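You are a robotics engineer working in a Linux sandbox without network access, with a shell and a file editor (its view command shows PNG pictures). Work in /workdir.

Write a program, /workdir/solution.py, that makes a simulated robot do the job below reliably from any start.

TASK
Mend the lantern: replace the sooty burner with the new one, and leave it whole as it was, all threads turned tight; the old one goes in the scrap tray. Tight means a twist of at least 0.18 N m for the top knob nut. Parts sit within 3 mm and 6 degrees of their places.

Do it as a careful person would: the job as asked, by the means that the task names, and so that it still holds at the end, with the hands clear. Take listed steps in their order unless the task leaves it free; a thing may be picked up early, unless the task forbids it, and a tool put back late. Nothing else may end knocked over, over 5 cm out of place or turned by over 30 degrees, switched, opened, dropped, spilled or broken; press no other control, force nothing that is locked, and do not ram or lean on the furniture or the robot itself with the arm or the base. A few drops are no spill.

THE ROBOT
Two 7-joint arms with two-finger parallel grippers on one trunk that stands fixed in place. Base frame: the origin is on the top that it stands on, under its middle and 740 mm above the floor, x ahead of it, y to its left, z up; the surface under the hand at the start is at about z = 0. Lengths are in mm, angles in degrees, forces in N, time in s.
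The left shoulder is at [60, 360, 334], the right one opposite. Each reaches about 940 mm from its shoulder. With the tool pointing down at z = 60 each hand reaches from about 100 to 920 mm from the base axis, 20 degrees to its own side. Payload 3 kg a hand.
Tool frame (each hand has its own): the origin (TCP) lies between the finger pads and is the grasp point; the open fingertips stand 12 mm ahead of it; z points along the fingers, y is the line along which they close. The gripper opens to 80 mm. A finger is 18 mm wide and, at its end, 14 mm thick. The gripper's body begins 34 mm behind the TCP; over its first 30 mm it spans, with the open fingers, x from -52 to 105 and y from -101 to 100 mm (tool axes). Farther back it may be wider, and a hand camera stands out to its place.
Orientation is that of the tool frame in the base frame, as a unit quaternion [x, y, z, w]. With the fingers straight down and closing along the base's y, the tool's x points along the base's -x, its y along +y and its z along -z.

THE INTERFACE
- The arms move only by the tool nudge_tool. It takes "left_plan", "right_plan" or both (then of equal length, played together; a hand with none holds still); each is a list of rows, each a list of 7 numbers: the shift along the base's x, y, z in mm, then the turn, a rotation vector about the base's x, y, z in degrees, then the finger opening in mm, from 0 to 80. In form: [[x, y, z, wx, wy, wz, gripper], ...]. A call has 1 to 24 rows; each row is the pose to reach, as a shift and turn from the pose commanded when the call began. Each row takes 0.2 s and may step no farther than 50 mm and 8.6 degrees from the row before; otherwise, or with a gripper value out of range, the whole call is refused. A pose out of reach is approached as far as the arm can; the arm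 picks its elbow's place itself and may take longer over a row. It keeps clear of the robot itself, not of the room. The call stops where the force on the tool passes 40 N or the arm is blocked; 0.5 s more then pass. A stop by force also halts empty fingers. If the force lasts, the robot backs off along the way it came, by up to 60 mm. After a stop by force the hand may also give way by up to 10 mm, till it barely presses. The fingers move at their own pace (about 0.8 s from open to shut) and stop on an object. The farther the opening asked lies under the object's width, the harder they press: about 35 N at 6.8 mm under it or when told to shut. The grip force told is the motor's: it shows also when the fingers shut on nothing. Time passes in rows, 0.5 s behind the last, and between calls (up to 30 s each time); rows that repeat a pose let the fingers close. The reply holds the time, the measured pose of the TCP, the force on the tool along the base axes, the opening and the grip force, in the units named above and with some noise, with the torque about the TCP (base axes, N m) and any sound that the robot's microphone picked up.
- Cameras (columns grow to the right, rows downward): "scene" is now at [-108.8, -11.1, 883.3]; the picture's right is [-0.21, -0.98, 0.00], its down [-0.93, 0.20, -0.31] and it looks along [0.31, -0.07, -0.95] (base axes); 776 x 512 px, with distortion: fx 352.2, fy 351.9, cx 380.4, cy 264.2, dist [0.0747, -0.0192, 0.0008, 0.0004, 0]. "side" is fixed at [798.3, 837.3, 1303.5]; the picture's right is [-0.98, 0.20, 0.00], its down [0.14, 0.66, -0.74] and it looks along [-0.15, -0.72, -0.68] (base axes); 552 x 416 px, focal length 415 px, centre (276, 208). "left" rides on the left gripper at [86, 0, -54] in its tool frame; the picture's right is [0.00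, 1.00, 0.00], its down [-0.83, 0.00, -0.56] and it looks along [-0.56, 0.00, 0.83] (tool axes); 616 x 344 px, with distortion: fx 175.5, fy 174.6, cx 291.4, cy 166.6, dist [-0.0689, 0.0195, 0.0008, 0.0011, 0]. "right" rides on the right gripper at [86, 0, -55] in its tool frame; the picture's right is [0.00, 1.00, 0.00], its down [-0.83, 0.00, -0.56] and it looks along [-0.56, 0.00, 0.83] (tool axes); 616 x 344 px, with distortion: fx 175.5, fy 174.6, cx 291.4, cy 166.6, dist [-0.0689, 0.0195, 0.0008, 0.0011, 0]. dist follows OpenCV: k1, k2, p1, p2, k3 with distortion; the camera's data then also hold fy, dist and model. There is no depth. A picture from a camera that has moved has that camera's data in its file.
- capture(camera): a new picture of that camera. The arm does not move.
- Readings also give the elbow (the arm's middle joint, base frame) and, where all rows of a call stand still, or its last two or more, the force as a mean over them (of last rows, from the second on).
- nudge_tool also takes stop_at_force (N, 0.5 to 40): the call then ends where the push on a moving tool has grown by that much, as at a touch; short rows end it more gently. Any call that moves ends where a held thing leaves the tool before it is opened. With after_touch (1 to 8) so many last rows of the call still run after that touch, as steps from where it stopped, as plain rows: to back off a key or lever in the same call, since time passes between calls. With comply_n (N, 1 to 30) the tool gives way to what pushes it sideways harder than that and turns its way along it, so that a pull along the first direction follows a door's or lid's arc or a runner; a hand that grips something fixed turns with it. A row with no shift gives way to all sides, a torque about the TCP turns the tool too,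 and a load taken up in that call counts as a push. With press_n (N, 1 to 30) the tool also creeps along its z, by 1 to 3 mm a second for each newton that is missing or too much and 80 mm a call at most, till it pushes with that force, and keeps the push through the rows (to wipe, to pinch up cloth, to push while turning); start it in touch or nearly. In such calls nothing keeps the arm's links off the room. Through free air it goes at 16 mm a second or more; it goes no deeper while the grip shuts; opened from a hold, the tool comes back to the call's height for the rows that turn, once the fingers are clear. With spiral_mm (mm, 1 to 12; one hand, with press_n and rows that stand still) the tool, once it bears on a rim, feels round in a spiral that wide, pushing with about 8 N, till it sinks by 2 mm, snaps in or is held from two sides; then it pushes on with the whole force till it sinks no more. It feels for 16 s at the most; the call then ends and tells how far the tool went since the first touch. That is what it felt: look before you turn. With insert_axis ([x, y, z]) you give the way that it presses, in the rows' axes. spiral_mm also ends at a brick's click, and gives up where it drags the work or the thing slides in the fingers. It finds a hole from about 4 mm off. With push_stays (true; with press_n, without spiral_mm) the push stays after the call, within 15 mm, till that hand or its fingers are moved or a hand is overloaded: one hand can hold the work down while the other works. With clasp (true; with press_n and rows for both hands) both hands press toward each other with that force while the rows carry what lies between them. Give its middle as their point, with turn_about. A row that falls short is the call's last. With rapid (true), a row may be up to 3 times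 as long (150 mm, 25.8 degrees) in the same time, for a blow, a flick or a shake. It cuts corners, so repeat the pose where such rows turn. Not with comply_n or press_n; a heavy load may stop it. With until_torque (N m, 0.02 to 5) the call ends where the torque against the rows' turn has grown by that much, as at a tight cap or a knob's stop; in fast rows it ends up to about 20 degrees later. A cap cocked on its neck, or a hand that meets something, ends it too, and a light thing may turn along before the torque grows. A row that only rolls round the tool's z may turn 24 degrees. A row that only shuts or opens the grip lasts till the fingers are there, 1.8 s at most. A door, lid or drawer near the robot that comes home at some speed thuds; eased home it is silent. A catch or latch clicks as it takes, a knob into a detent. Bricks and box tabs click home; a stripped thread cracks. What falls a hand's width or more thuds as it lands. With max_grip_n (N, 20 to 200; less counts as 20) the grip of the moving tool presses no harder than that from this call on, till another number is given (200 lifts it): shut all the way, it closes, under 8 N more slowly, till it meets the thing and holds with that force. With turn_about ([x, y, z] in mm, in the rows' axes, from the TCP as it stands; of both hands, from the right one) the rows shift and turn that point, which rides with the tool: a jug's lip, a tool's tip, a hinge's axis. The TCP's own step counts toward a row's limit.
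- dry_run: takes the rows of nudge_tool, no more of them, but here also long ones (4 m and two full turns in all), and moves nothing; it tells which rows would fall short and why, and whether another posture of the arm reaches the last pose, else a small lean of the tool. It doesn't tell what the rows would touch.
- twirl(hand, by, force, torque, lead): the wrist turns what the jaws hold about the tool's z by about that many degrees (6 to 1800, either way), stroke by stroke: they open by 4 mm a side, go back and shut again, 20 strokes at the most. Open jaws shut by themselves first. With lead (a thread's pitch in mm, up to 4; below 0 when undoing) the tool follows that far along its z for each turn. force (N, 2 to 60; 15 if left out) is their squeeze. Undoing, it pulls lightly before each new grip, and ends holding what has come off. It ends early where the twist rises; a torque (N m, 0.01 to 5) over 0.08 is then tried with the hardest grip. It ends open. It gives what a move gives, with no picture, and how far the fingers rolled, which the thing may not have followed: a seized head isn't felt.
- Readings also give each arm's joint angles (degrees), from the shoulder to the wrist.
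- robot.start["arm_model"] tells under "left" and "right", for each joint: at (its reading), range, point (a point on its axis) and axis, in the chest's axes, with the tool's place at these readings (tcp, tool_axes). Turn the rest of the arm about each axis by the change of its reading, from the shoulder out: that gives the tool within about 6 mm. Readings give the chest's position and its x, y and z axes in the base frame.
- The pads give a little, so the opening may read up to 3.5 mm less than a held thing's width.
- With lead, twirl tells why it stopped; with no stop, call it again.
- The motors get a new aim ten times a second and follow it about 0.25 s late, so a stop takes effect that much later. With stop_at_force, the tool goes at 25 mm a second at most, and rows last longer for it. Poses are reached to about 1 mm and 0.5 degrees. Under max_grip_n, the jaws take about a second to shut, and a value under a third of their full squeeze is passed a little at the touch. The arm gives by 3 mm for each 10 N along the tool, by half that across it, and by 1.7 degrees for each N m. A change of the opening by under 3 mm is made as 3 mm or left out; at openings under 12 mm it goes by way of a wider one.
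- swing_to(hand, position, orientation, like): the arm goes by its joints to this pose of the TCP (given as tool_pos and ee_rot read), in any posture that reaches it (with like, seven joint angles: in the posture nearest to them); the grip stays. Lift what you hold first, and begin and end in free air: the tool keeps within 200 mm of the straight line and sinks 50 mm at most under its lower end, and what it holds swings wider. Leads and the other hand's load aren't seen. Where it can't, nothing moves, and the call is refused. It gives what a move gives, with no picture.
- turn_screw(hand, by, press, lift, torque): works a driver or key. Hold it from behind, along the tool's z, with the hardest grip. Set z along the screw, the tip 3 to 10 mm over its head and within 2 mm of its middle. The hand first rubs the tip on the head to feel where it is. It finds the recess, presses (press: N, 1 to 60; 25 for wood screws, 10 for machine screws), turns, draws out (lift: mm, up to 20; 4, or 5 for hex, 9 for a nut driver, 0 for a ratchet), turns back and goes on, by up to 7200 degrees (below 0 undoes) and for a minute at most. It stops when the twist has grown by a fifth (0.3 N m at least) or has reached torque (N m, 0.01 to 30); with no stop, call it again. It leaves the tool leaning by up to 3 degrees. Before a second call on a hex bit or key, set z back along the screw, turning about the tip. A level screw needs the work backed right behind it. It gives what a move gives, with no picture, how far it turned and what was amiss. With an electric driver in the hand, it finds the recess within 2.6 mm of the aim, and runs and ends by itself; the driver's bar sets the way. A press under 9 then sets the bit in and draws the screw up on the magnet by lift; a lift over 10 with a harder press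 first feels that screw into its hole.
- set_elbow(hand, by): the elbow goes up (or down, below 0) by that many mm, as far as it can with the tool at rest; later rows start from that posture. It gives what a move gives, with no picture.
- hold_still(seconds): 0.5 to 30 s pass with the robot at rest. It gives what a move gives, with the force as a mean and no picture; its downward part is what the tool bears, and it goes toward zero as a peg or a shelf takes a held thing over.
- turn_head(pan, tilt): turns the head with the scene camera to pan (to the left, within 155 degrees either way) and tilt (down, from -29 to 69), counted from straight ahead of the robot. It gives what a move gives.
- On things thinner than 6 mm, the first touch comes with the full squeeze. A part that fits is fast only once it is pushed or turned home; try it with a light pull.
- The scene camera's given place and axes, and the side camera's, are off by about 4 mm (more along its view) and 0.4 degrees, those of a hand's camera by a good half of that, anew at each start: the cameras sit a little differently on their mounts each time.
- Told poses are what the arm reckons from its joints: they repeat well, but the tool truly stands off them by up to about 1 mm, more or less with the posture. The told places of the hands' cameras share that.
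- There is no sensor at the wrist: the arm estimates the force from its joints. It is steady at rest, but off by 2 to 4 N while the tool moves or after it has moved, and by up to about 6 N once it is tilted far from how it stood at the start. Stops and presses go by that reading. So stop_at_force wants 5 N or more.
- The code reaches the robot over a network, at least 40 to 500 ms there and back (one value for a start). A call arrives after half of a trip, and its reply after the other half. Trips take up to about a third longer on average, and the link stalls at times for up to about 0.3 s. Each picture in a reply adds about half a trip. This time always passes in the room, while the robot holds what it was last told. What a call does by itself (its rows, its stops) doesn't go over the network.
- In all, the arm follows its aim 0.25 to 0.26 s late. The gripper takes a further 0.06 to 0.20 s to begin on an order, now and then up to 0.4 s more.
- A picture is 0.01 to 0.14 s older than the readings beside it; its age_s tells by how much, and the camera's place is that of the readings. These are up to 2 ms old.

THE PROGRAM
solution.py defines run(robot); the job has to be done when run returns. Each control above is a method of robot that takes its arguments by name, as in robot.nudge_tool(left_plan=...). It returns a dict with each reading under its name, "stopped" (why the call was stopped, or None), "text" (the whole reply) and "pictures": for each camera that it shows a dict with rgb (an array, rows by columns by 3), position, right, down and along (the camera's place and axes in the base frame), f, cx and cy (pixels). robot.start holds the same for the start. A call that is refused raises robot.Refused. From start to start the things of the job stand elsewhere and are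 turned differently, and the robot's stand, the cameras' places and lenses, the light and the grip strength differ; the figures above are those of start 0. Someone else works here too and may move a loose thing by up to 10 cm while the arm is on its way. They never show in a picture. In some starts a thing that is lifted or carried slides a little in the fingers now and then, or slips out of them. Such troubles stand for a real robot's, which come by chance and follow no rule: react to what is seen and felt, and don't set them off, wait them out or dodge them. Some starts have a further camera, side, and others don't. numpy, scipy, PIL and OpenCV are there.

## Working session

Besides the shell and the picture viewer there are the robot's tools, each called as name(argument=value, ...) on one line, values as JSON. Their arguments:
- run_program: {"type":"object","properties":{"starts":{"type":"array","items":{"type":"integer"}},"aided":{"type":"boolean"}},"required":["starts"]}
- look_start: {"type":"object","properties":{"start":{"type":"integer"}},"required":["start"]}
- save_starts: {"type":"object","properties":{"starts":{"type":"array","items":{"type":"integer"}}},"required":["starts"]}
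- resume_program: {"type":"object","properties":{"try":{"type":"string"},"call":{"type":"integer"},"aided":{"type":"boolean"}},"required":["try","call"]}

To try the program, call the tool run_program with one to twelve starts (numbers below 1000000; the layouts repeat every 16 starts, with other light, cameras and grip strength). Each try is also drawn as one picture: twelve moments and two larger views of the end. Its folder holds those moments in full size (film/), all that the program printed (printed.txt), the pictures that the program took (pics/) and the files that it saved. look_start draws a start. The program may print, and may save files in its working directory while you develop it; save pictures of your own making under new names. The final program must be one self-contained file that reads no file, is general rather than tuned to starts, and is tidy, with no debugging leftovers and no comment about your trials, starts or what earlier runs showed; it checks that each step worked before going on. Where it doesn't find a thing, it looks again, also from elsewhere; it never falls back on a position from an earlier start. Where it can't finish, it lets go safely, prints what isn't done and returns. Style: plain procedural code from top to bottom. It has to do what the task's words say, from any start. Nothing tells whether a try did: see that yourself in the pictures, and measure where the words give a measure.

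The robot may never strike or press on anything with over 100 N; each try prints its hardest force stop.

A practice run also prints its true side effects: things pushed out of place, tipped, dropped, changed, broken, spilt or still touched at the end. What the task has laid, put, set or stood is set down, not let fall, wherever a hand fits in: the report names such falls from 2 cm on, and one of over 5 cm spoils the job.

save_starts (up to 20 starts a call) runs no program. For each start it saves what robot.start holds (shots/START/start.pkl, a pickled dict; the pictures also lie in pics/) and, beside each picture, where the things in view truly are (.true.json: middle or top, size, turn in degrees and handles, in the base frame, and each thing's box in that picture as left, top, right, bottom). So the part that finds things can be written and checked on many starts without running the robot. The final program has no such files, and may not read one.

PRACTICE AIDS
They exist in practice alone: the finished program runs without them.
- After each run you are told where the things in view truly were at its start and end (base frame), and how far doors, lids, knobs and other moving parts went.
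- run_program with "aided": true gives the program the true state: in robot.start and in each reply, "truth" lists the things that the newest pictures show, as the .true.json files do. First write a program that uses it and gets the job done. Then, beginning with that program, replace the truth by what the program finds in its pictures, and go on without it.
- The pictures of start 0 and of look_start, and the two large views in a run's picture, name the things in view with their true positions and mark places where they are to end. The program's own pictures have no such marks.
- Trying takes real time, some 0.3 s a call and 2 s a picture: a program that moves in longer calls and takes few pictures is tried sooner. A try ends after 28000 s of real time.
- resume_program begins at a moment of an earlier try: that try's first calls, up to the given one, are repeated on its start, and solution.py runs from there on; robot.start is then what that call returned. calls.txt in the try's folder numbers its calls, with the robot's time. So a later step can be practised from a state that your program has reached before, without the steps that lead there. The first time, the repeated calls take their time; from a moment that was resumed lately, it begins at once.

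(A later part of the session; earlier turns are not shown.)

run_program(starts=[600,601,602,603,604,605,606,607,608,609,610,611], aided=false)

```text
start 600: the program ran to its end; ended at 818 s after 484 calls; force stops 1, the hardest at 40 N; side effects: none; picture: runs/042_start600/film.png
truly, at the start (base frame, mm): hire lantern tank middle [21.0, -146.0, 99.0], turned -104.0 degrees; burner middle [238.0, -306.0, 21.0], turned -25.0 degrees; gauze mantle middle [22.0, -145.0, 117.0], turned -104.0 degrees; lantern globe middle [22.0, -145.0, 110.0], turned -104.0 degrees; heat shield middle [22.0, -145.0, 153.0], turned -104.0 degrees; lantern shade middle [22.0, -145.0, 175.0], turned -104.0 degrees; top knob nut middle [22.0, -145.0, 200.0], turned -104.0 degrees; sooty burner middle [22.0, -145.0, 87.0], turned -104.0 degrees; scrap tray top [244.0, 356.0, 4.0], turned -110.0 degrees; lantern leaflet middle [424.0, -21.0, 133.0], turned -97.0 degrees; spare part stand middle [241.0, -347.0, 11.0], turned -99.0 degrees; teal t-shirt middle [621.0, -416.0, 37.0], its own corners (two of the hem, then the upper outer ends) [[542.0, -420.0, 6.0], [614.0, -412.0, 6.0], [670.0, -514.0, 6.0], [566.0, -339.0, 6.0]], the middle of its top edge [705.0, -438.0, 10.0], 21% lying open; washing basket middle [618.0, -425.0, 40.0], turned -90.0 degrees
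truly, at the end (base frame, mm): hire lantern tank middle [19.0, -148.0, 99.0], turned -105.0 degrees; burner middle [20.0, -148.0, 87.0], turned -118.0 degrees; gauze mantle middle [20.0, -148.0, 117.0], turned -107.0 degrees; lantern globe middle [21.0, -147.0, 110.0], turned -114.0 degrees; heat shield middle [21.0, -148.0, 153.0], turned -116.0 degrees; lantern shade middle [21.0, -148.0, 175.0], turned -105.0 degrees; top knob nut middle [20.0, -147.0, 200.0], turned 7.0 degrees; sooty burner middle [253.0, 359.0, 16.0], turned -88.0 degrees; scrap tray top [244.0, 356.0, 4.0], turned -110.0 degrees; spare part stand middle [241.0, -347.0, 11.0], turned -99.0 degrees
The lantern is mended.

start 601: the program ran to its end; ended at 970 s after 458 calls; force stops 0; side effects: none; picture: runs/042_start601/film.png
truly, at the start (base frame, mm): hire lantern tank middle [159.0, -174.0, 99.0], turned -103.0 degrees; burner middle [260.0, -442.0, 21.0], turned 173.0 degrees; gauze mantle middle [159.0, -173.0, 117.0], turned -103.0 degrees; lantern globe middle [159.0, -173.0, 110.0], turned -103.0 degrees; lantern shade middle [159.0, -173.0, 175.0], turned -103.0 degrees; top knob nut middle [159.0, -173.0, 200.0], turned -103.0 degrees; sooty burner middle [159.0, -173.0, 87.0], turned -103.0 degrees; scrap tray top [242.0, 215.0, 4.0], turned -87.0 degrees; lantern leaflet middle [454.0, -37.0, 133.0], turned -80.0 degrees; teal t-shirt middle [621.0, -516.0, 37.0], its own corners (two of the hem, then the upper outer ends) [[542.0, -520.0, 6.0], [614.0, -512.0, 6.0], [670.0, -614.0, 6.0], [566.0, -439.0, 6.0]], the middle of its top edge [705.0, -538.0, 10.0], 21% lying open; spare part stand middle [214.0, -411.0, 11.0], turned -92.0 degrees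; washing basket middle [618.0, -525.0, 40.0], turned -90.0 degrees
truly, at the end (base frame, mm): hire lantern tank middle [159.0, -172.0, 99.0], turned -104.0 degrees; lantern shade middle [159.0, -172.0, 175.0], turned -54.0 degrees; top knob nut middle [159.0, -171.0, 200.0], turned 11.0 degrees; sooty burner middle [253.0, 219.0, 16.0], turned -168.0 degrees; scrap tray top [242.0, 215.0, 4.0], turned -87.0 degrees; lantern leaflet middle [454.0, -37.0, 133.0], turned -80.0 degrees; spare part stand middle [211.0, -411.0, 11.0], turned -89.0 degrees
The lantern is mended.

start 602: the program ran to its end; ended at 1345 s after 806 calls; force stops 0; side effects: none; picture: runs/042_start602/film.png
truly, at the start (base frame, mm): hire lantern tank middle [87.0, -199.0, 99.0], turned -74.0 degrees; burner middle [195.0, -335.0, 21.0], turned -146.0 degrees; lantern globe middle [87.0, -198.0, 110.0], turned -74.0 degrees; lantern shade middle [87.0, -198.0, 175.0], turned -74.0 degrees; top knob nut middle [87.0, -198.0, 200.0], turned -74.0 degrees; sooty burner middle [87.0, -198.0, 87.0], turned -74.0 degrees; scrap tray top [225.0, 337.0, 4.0], turned -105.0 degrees; lantern leaflet middle [376.0, 14.0, 133.0], turned -91.0 degrees; spare part stand middle [231.0, -336.0, 11.0], turned -102.0 degrees
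truly, at the end (base frame, mm): hire lantern tank middle [88.0, -207.0, 99.0], turned -69.0 degrees; lantern shade middle [87.0, -206.0, 175.0], turned -91.0 degrees; top knob nut middle [87.0, -206.0, 200.0], turned 64.0 degrees; sooty burner middle [231.0, 338.0, 16.0], turned -112.0 degrees; scrap tray top [225.0, 337.0, 4.0], turned -105.0 degrees; spare part stand middle [231.0, -336.0, 11.0], turned -102.0 degrees; lantern leaflet middle [376.0, 14.0, 133.0], turned -91.0 degrees
The lantern is mended.

start 603: the program ran to its end; ended at 820 s after 413 calls; force stops 0; side effects: none; picture: runs/042_start603/film.png
truly, at the start (base frame, mm): hire lantern tank middle [137.0, -22.0, 99.0], turned -114.0 degrees; lantern shade middle [137.0, -21.0, 175.0], turned -114.0 degrees; top knob nut middle [137.0, -21.0, 200.0], turned -114.0 degrees; scrap tray top [223.0, 245.0, 4.0], turned -106.0 degrees; lantern leaflet middle [457.0, -44.0, 133.0], turned -101.0 degrees; teal t-shirt middle [621.0, -516.0, 37.0], its own corners (two of the hem, then the upper outer ends) [[542.0, -520.0, 6.0], [614.0, -512.0, 6.0], [670.0, -614.0, 6.0], [566.0, -439.0, 6.0]], the middle of its top edge [705.0, -538.0, 10.0], 21% lying open; washing basket middle [618.0, -525.0, 40.0], turned -90.0 degrees
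truly, at the end (base frame, mm): hire lantern tank middle [136.0, -23.0, 99.0], turned -130.0 degrees; lantern shade middle [136.0, -22.0, 175.0], turned 171.0 degrees; top knob nut middle [137.0, -22.0, 200.0], turned -28.0 degrees; sooty burner middle [230.0, 246.0, 16.0], turned -93.0 degrees; scrap tray top [223.0, 245.0, 4.0], turned -106.0 degrees; lantern leaflet middle [457.0, -44.0, 133.0], turned -101.0 degrees; scrap tray middle [223.0, 245.0, 15.0], turned -106.0 degrees
The lantern is mended.

start 604: the program ran to its end; ended at 807 s after 461 calls; force stops 0; side effects: none; picture: runs/042_start604/film.png
truly, at the start (base frame, mm): hire lantern tank middle [139.0, -105.0, 99.0], turned -160.0 degrees; burner middle [261.0, -476.0, 21.0], turned -50.0 degrees; gauze mantle middle [140.0, -105.0, 117.0], turned -160.0 degrees; lantern globe middle [140.0, -105.0, 110.0], turned -160.0 degrees; lantern shade middle [140.0, -105.0, 175.0], turned -160.0 degrees; top knob nut middle [140.0, -105.0, 200.0], turned -160.0 degrees; sooty burner middle [140.0, -105.0, 87.0], turned -160.0 degrees; scrap tray top [233.0, 216.0, 4.0], turned -87.0 degrees; lantern leaflet middle [418.0, -105.0, 133.0], turned -97.0 degrees; teal t-shirt middle [621.0, -566.0, 37.0], its own corners (two of the hem, then the upper outer ends) [[542.0, -570.0, 6.0], [614.0, -562.0, 6.0], [670.0, -664.0, 6.0], [566.0, -489.0, 6.0]], the middle of its top edge [705.0, -588.0, 10.0], 21% lying open; washing basket middle [618.0, -575.0, 40.0], turned -90.0 degrees
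truly, at the end (base frame, mm): hire lantern tank middle [140.0, -106.0, 99.0], turned -161.0 degrees; gauze mantle middle [140.0, -106.0, 117.0], turned -165.0 degrees; lantern globe middle [140.0, -106.0, 110.0], turned -161.0 degrees; lantern shade middle [141.0, -106.0, 175.0], turned -160.0 degrees; top knob nut middle [141.0, -106.0, 200.0], turned -32.0 degrees; sooty burner middle [238.0, 210.0, 16.0], turned 156.0 degrees; scrap tray top [234.0, 216.0, 4.0], turned -87.0 degrees; lantern leaflet middle [418.0, -105.0, 133.0], turned -97.0 degrees
The lantern is mended.

start 605: the program ran to its end; ended at 1080 s after 581 calls; force stops 0; side effects: none; picture: runs/042_start605/film.png
truly, at the start (base frame, mm): hire lantern tank middle [129.0, 128.0, 99.0], turned -147.0 degrees; burner middle [164.0, -265.0, 21.0], turned 90.0 degrees; lantern globe middle [129.0, 128.0, 110.0], turned -147.0 degrees; lantern shade middle [129.0, 128.0, 175.0], turned -147.0 degrees; top knob nut middle [129.0, 128.0, 200.0], turned -147.0 degrees; sooty burner middle [129.0, 128.0, 87.0], turned -147.0 degrees; scrap tray top [263.0, 412.0, 4.0], turned -72.0 degrees; lantern leaflet middle [444.0, 84.0, 133.0], turned -81.0 degrees; scrap tray middle [263.0, 412.0, 15.0], turned -72.0 degrees
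truly, at the end (base frame, mm): hire lantern tank middle [126.0, 129.0, 99.0], turned -145.0 degrees; burner middle [125.0, 129.0, 87.0], turned 77.0 degrees; gauze mantle middle [126.0, 129.0, 117.0], turned -149.0 degrees; lantern globe middle [126.0, 129.0, 110.0], turned -144.0 degrees; heat shield middle [127.0, 129.0, 153.0], turned -142.0 degrees; slotted chimney middle [127.0, 129.0, 160.0], turned 110.0 degrees; lantern shade middle [127.0, 129.0, 175.0], turned -4.0 degrees; top knob nut middle [126.0, 129.0, 200.0], turned 42.0 degrees; sooty burner middle [277.0, 422.0, 16.0], turned -103.0 degrees; scrap tray top [263.0, 412.0, 4.0], turned -72.0 degrees; lantern leaflet middle [445.0, 84.0, 133.0], turned -81.0 degrees; scrap tray middle [263.0, 412.0, 15.0], turned -72.0 degrees
The lantern is mended.

start 606: the program ran to its end; ended at 912 s after 519 calls; force stops 0; side effects: none; picture: runs/042_start606/film.png
truly, at the start (base frame, mm): hire lantern tank middle [108.0, -140.0, 99.0], turned -83.0 degrees; burner middle [229.0, -538.0, 12.0], turned -37.0 degrees; gauze mantle middle [108.0, -140.0, 117.0], turned -83.0 degrees; lantern globe middle [108.0, -140.0, 110.0], turned -83.0 degrees; heat shield middle [108.0, -140.0, 153.0], turned -83.0 degrees; lantern shade middle [108.0, -140.0, 175.0], turned -83.0 degrees; top knob nut middle [108.0, -140.0, 200.0], turned -83.0 degrees; sooty burner middle [108.0, -140.0, 87.0], turned -83.0 degrees; scrap tray top [161.0, 189.0, 4.0], turned -71.0 degrees; lantern leaflet middle [390.0, -90.0, 133.0], turned -99.0 degrees; spare part stand middle [189.0, -435.0, 11.0], turned -89.0 degrees; teal t-shirt middle [571.0, -566.0, 37.0], its own corners (two of the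 hem, then the upper outer ends) [[492.0, -570.0, 6.0], [564.0, -562.0, 6.0], [620.0, -664.0, 6.0], [516.0, -489.0, 6.0]], the middle of its top edge [655.0, -588.0, 10.0], 21% lying open; washing basket middle [568.0, -575.0, 40.0], turned -90.0 degrees
truly, at the end (base frame, mm): hire lantern tank middle [111.0, -141.0, 99.0], turned -97.0 degrees; burner middle [111.0, -140.0, 87.0], turned -6.0 degrees; gauze mantle middle [111.0, -140.0, 117.0], turned -108.0 degrees; lantern globe middle [112.0, -140.0, 110.0], turned -101.0 degrees; heat shield middle [111.0, -140.0, 153.0], turned -100.0 degrees; lantern shade middle [111.0, -140.0, 175.0], turned -5.0 degrees; top knob nut middle [111.0, -140.0, 200.0], turned 20.0 degrees; sooty burner middle [167.0, 189.0, 16.0], turned -132.0 degrees; scrap tray top [161.0, 189.0, 4.0], turned -71.0 degrees; lantern leaflet middle [390.0, -90.0, 133.0], turned -99.0 degrees; spare part stand middle [189.0, -435.0, 11.0], turned -89.0 degrees
The lantern is mended.

start 607: the program ran to its end; ended at 1000 s after 539 calls; force stops 0; side effects: none; picture: runs/042_start607/film.png
truly, at the start (base frame, mm): hire lantern tank middle [27.0, -142.0, 99.0], turned -93.0 degrees; burner middle [146.0, -481.0, 19.0], turned 69.0 degrees; lantern globe middle [27.0, -141.0, 110.0], turned -93.0 degrees; lantern shade middle [27.0, -141.0, 175.0], turned -93.0 degrees; top knob nut middle [27.0, -141.0, 200.0], turned -93.0 degrees; sooty burner middle [27.0, -141.0, 87.0], turned -93.0 degrees; scrap tray top [225.0, 196.0, 4.0], turned -70.0 degrees; lantern leaflet middle [372.0, -171.0, 133.0], turned -80.0 degrees; teal t-shirt middle [571.0, -566.0, 37.0], its own corners (two of the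 hem, then the upper outer ends) [[492.0, -570.0, 6.0], [564.0, -562.0, 6.0], [620.0, -664.0, 6.0], [516.0, -489.0, 6.0]], the middle of its top edge [655.0, -588.0, 10.0], 21% lying open; washing basket middle [568.0, -575.0, 40.0], turned -90.0 degrees; spare part stand middle [192.0, -521.0, 11.0], turned -111.0 degrees
truly, at the end (base frame, mm): hire lantern tank middle [27.0, -143.0, 99.0], turned -87.0 degrees; lantern globe middle [27.0, -141.0, 110.0], turned -87.0 degrees; lantern shade middle [26.0, -142.0, 175.0], turned -88.0 degrees; top knob nut middle [27.0, -142.0, 200.0], turned 14.0 degrees; sooty burner middle [230.0, 196.0, 16.0], turned -96.0 degrees; scrap tray top [225.0, 196.0, 4.0], turned -70.0 degrees; lantern leaflet middle [372.0, -171.0, 133.0], turned -80.0 degrees
The lantern is mended.

start 608: the program ran to its end; ended at 991 s after 612 calls; force stops 0; side effects: none; picture: runs/042_start608/film.png
truly, at the start (base frame, mm): hire lantern tank middle [92.0, -191.0, 99.0], turned -157.0 degrees; burner middle [127.0, -545.0, 18.0], turned -15.0 degrees; gauze mantle middle [93.0, -190.0, 117.0], turned -157.0 degrees; lantern globe middle [93.0, -190.0, 110.0], turned -157.0 degrees; heat shield middle [93.0, -190.0, 153.0], turned -157.0 degrees; lantern shade middle [93.0, -190.0, 175.0], turned -157.0 degrees; top knob nut middle [93.0, -190.0, 200.0], turned -157.0 degrees; sooty burner middle [93.0, -190.0, 87.0], turned -157.0 degrees; scrap tray top [184.0, 220.0, 4.0], turned -54.0 degrees; lantern leaflet middle [328.0, -175.0, 133.0], turned -98.0 degrees; teal t-shirt middle [571.0, -566.0, 37.0], its own corners (two of the hem, then the upper outer ends) [[492.0, -570.0, 6.0], [564.0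, -562.0, 6.0], [620.0, -664.0, 6.0], [516.0, -489.0, 6.0]], the middle of its top edge [655.0, -588.0, 10.0], 21% lying open; washing basket middle [568.0, -575.0, 40.0], turned -90.0 degrees; spare part stand middle [171.0, -493.0, 11.0], turned -103.0 degrees
truly, at the end (base frame, mm): hire lantern tank middle [92.0, -195.0, 99.0], turned -161.0 degrees; burner middle [92.0, -195.0, 87.0], turned 121.0 degrees; gauze mantle middle [92.0, -195.0, 117.0], turned -154.0 degrees; lantern globe middle [93.0, -195.0, 110.0], turned -92.0 degrees; heat shield middle [93.0, -195.0, 153.0], turned -161.0 degrees; lantern shade middle [93.0, -195.0, 175.0], turned -162.0 degrees; top knob nut middle [93.0, -194.0, 200.0], turned -41.0 degrees; sooty burner middle [199.0, 208.0, 16.0], turned 86.0 degrees; scrap tray top [184.0, 220.0, 4.0], turned -54.0 degrees; lantern leaflet middle [328.0, -175.0, 133.0], turned -98.0 degrees; spare part stand middle [172.0, -490.0, 11.0], turned -104.0 degrees
The lantern is mended.

start 609: the program ran to its end; ended at 776 s after 425 calls; force stops 0; side effects: none; picture: runs/042_start609/film.png
truly, at the start (base frame, mm): hire lantern tank middle [164.0, -171.0, 99.0], turned -125.0 degrees; burner middle [195.0, -345.0, 21.0], turned -171.0 degrees; lantern shade middle [165.0, -170.0, 175.0], turned -125.0 degrees; top knob nut middle [165.0, -170.0, 200.0], turned -125.0 degrees; scrap tray top [229.0, 334.0, 4.0], turned -98.0 degrees; lantern leaflet middle [440.0, 58.0, 133.0], turned -82.0 degrees; teal t-shirt middle [621.0, -416.0, 37.0], its own corners (two of the hem, then the upper outer ends) [[542.0, -420.0, 6.0], [614.0, -412.0, 6.0], [670.0, -514.0, 6.0], [566.0, -339.0, 6.0]],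 the middle of its top edge [705.0, -438.0, 10.0], 21% lying open; washing basket middle [618.0, -425.0, 40.0], turned -90.0 degrees
truly, at the end (base frame, mm): hire lantern tank middle [164.0, -171.0, 99.0], turned -125.0 degrees; lantern shade middle [165.0, -170.0, 175.0], turned -117.0 degrees; top knob nut middle [165.0, -170.0, 200.0], turned -34.0 degrees; sooty burner middle [238.0, 337.0, 16.0], turned -72.0 degrees; scrap tray top [229.0, 334.0, 4.0], turned -98.0 degrees; spare part stand middle [230.0, -383.0, 11.0], turned -115.0 degrees; lantern leaflet middle [440.0, 58.0, 133.0], turned -82.0 degrees
The lantern is mended.

start 610: the program ran to its end; ended at 846 s after 509 calls; force stops 0; side effects: none; picture: runs/042_start610/film.png
truly, at the start (base frame, mm): hire lantern tank middle [127.0, -193.0, 99.0], turned -62.0 degrees; burner middle [193.0, -412.0, 18.0], turned -150.0 degrees; gauze mantle middle [126.0, -192.0, 117.0], turned -62.0 degrees; lantern globe middle [126.0, -192.0, 110.0], turned -62.0 degrees; lantern shade middle [126.0, -192.0, 175.0], turned -62.0 degrees; top knob nut middle [126.0, -192.0, 200.0], turned -62.0 degrees; sooty burner middle [126.0, -192.0, 87.0], turned -62.0 degrees; scrap tray top [250.0, 214.0, 4.0], turned -114.0 degrees; lantern leaflet middle [425.0, -141.0, 133.0], turned -87.0 degrees; spare part stand middle [208.0, -480.0, 11.0], turned -110.0 degrees; teal t-shirt middle [621.0, -516.0, 37.0], its own corners (two of the hem, then the upper outer ends) [[542.0, -520.0, 6.0], [614.0, -512.0, 6.0], [670.0, -614.0, 6.0], [566.0, -439.0, 6.0]], the middle of its top edge [705.0, -538.0, 10.0], 21% lying open; washing basket middle [618.0, -525.0, 40.0], turned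 -90.0 degrees
truly, at the end (base frame, mm): hire lantern tank middle [128.0, -197.0, 99.0], turned -71.0 degrees; burner middle [128.0, -196.0, 87.0], turned -38.0 degrees; lantern shade middle [128.0, -197.0, 175.0], turned -66.0 degrees; top knob nut middle [128.0, -196.0, 200.0], turned 45.0 degrees; sooty burner middle [261.0, 202.0, 16.0], turned -139.0 degrees; scrap tray top [250.0, 214.0, 4.0], turned -114.0 degrees; lantern leaflet middle [425.0, -141.0, 133.0], turned -87.0 degrees; spare part stand middle [207.0, -480.0, 11.0], turned -110.0 degrees
The lantern is mended.

start 611: the program ran to its end; ended at 896 s after 450 calls; force stops 0; side effects: none; picture: runs/042_start611/film.png
truly, at the start (base frame, mm): hire lantern tank middle [105.0, -157.0, 99.0], turned -67.0 degrees; burner middle [219.0, -375.0, 21.0], turned 61.0 degrees; gauze mantle middle [105.0, -156.0, 117.0], turned -67.0 degrees; lantern globe middle [105.0, -156.0, 110.0], turned -67.0 degrees; lantern shade middle [105.0, -156.0, 175.0], turned -67.0 degrees; top knob nut middle [105.0, -156.0, 200.0], turned -67.0 degrees; sooty burner middle [105.0, -156.0, 87.0], turned -67.0 degrees; scrap tray top [244.0, 222.0, 4.0], turned -79.0 degrees; lantern leaflet middle [459.0, -136.0, 133.0], turned -86.0 degrees; spare part stand middle [212.0, -427.0, 11.0], turned -73.0 degrees
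truly, at the end (base frame, mm): hire lantern tank middle [108.0, -157.0, 99.0], turned -70.0 degrees; burner middle [108.0, -156.0, 87.0], turned 102.0 degrees; gauze mantle middle [107.0, -156.0, 117.0], turned -68.0 degrees; lantern globe middle [108.0, -158.0, 110.0], turned -70.0 degrees; lantern shade middle [107.0, -156.0, 175.0], turned -70.0 degrees; top knob nut middle [108.0, -156.0, 200.0], turned 50.0 degrees; sooty burner middle [250.0, 222.0, 16.0], turned -135.0 degrees; scrap tray top [244.0, 222.0, 4.0], turned -79.0 degrees; lantern leaflet middle [459.0, -136.0, 133.0], turned -86.0 degrees; spare part stand middle [212.0, -427.0, 11.0], turned -73.0 degrees
The lantern is mended.
```

```bash
cd /workdir; ls runs/042_start600; head -c 900 runs/042_start600/calls.txt; echo; for s in $(seq 600 611); do echo "== $s: $(cat runs/042_start$s/printed.txt | tr '\n' ' ' | cut -c1-200)"; grep -i -E "left the|leaves|thud|slip|crack|lost|fell" runs/042_start$s/calls.txt | cut -c1-220 | head -5; done
```

```text
calls.txt
film
film.png
pics
printed.txt
solution.py
1 8.8 s swing_to
2 11.9 s swing_to
3 16.1 s swing_to
4 16.1 s capture
5 19.2 s swing_to
6 20.9 s swing_to
7 22.7 s swing_to
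8 22.8 s dry_run
9 23.5 s nudge_tool
10 23.6 s capture
11 30.3 s swing_to
12 32.1 s swing_to
13 33.8 s swing_to
14 36.6 s swing_to
15 39.0 s swing_to
16 39.1 s dry_run
17 40.9 s nudge_tool
18 43.0 s nudge_tool
19 43.1 s capture
20 44.2 s nudge_tool
21 46.2 s nudge_tool
22 47.0 s nudge_tool
23 48.3 s nudge_tool
24 49.5 s nudge_tool
25 50.6 s nudge_tool
26 51.1 s dry_run
27 54.1 s nudge_tool
28 58.0 s nudge_tool
29 60.3 s nudge_tool
30 61.4 s nudge_tool
31 64.1 s nudge_tool
32 65.1 s nudge_tool
33 66.2 s nudge_tool
34 66.3 s capture
35 73.5 s nudge_tool
36 77.2 s swing_to
37 81.0 s swing_to
38 81.1 s dry_run
39 82.3 s nudge_tool
40 82.3 s capture
41 83.4 s nudge_tool
42 84.2 s nudge_tool
43 86.0 s nudge_tool
44 87.6 s nudge_tool
45 88.4 s nudge_tool
46 90.6 s nudge_to
== 600: The lantern is mended. 
== 601: The lantern is mended. 
== 602: The lantern is mended. 
== 603: The lantern is mended. 
== 604: The lantern is mended. 
== 605: The lantern is mended. 
== 606: The lantern is mended. 
== 607: The lantern is mended. 
== 608: The lantern is mended. 
== 609: The lantern is mended. 
== 610: The lantern is mended. 
== 611: The lantern is mended. 
```

View /workdir/runs/042_start602/film.png

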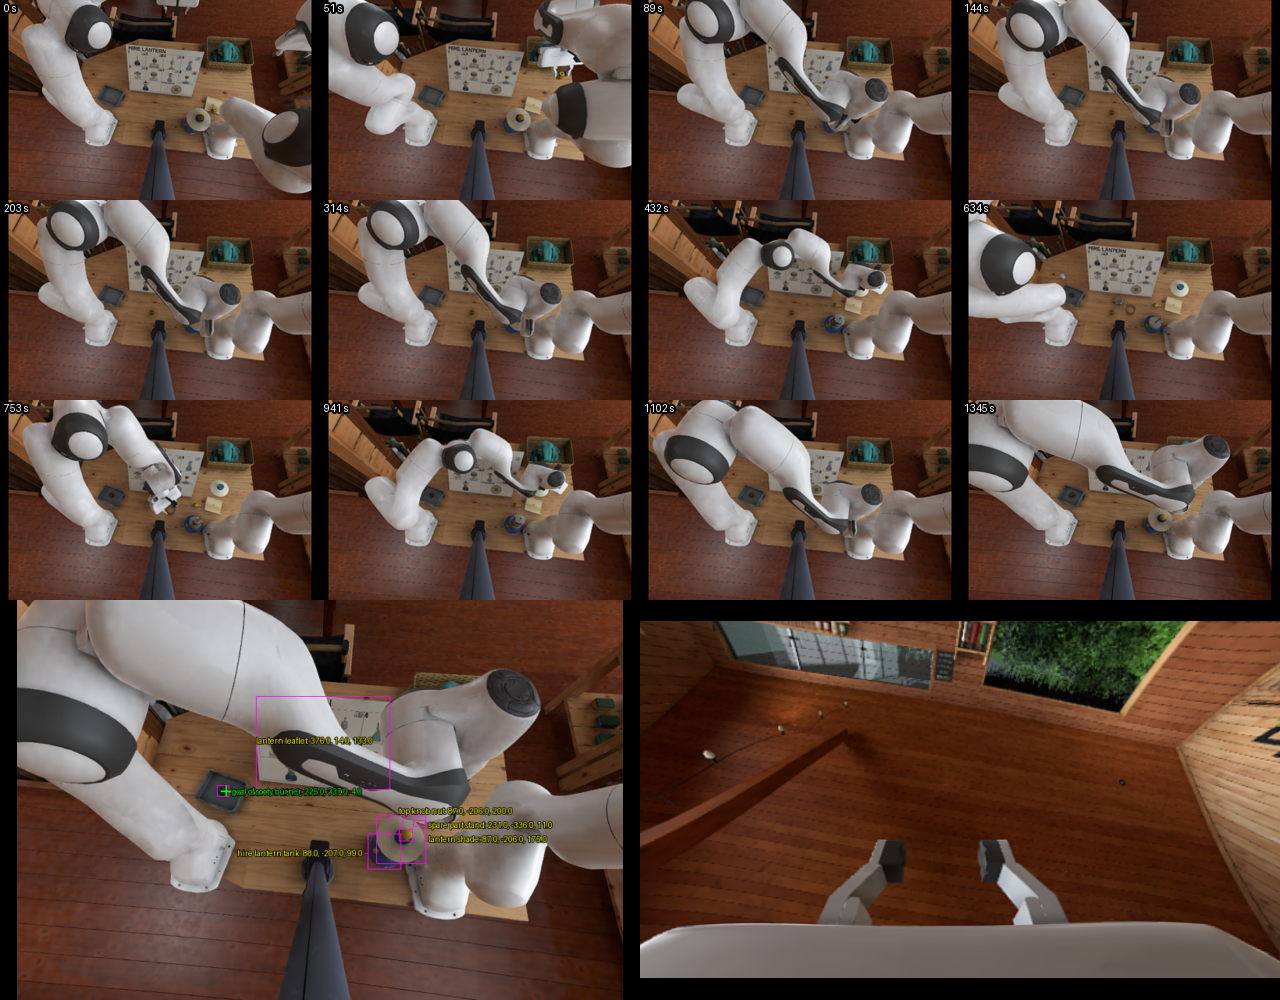

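View /workdir/runs/042_start600/film.png

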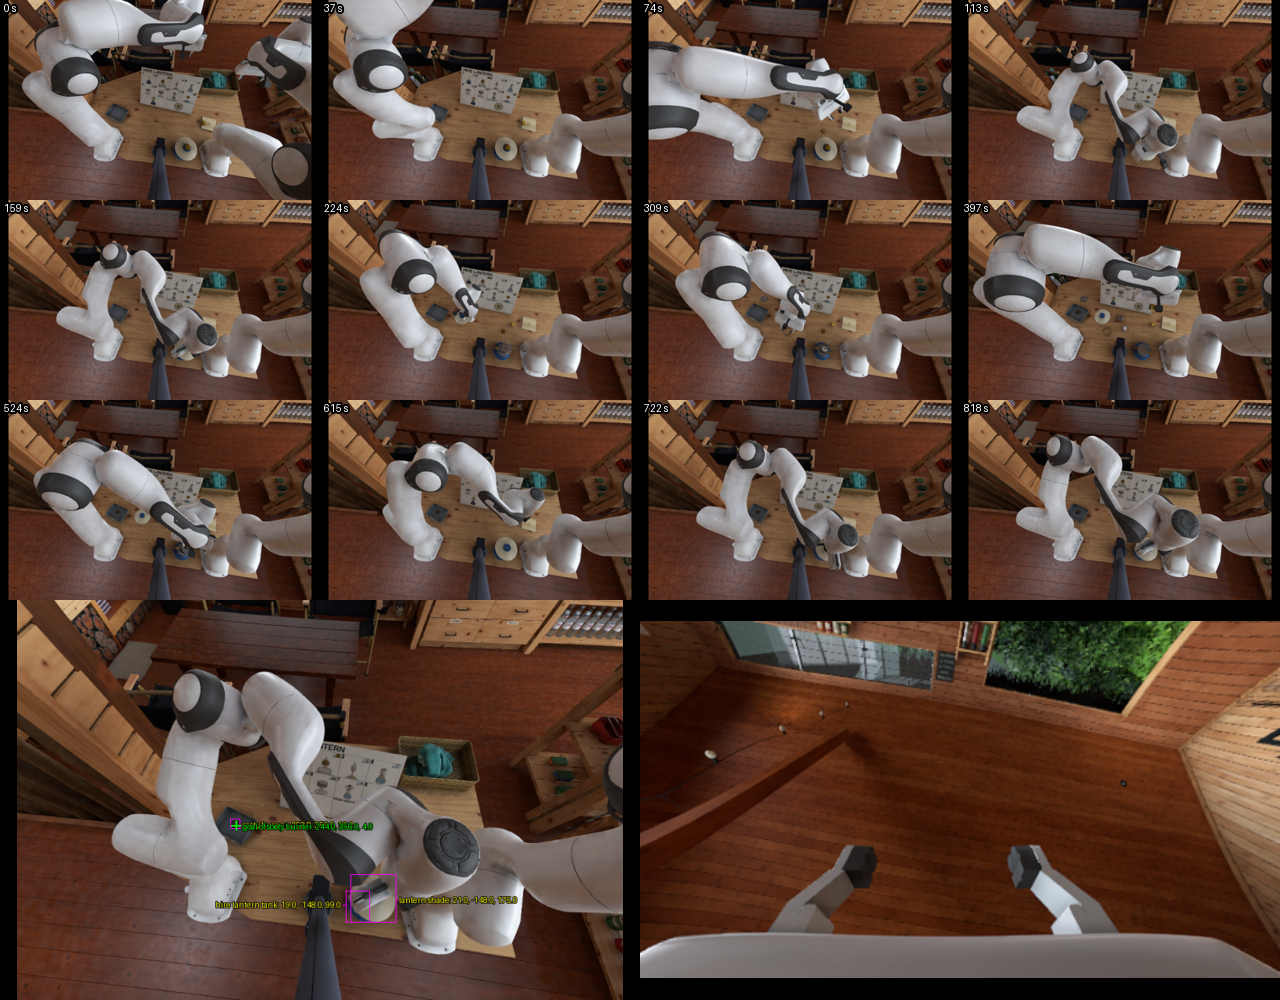

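```bash
cd /workdir; echo; cat dev/tw3.py | head -50
```

```text
import sys,glob,pickle,numpy as np
X=[];F=[]
for r in sorted(sum([glob.glob('runs/%s_*'%a) for a in sys.argv[1:]],[])):
    L=open(r+'/log.txt').read().split('\n')
    idx=[i for i,l in enumerate(L) if l.startswith('> screw_on')]
    if not idx: continue
    T=[l.split() for l in L[idx[-1]:] if l.startswith('twist')]
    if len(T)<8: continue
    S=[s for s in pickle.load(open(r+'/shots.pkl','rb')) if s['label'].startswith('seat_nut')][-1]
    Y={t['name']:t['yaw'] for t in S['truth']}
    if 'top knob nut' not in Y or 'hire lantern tank' not in Y: continue
    r0=Y['hire lantern tank']-Y['top knob nut']; past=[(float(t[5])-r0+180)%360-180 for t in T[-6:]]
    X+=[(p,float(t[1])) for p,t in zip(past,T[-6:])]; F.append('%s:%.0f'%(r[-3:],past[-1]))
print(' '.join(F)); X=np.array(X)
for a in range(-60,61,6):
    m=(X[:,0]>=a)&(X[:,0]<a+6)
    if m.sum()>2: print(a+3,m.sum(),'%.2f +- %.2f'%(X[m,1].mean(),X[m,1].std()),end=' | ')
```

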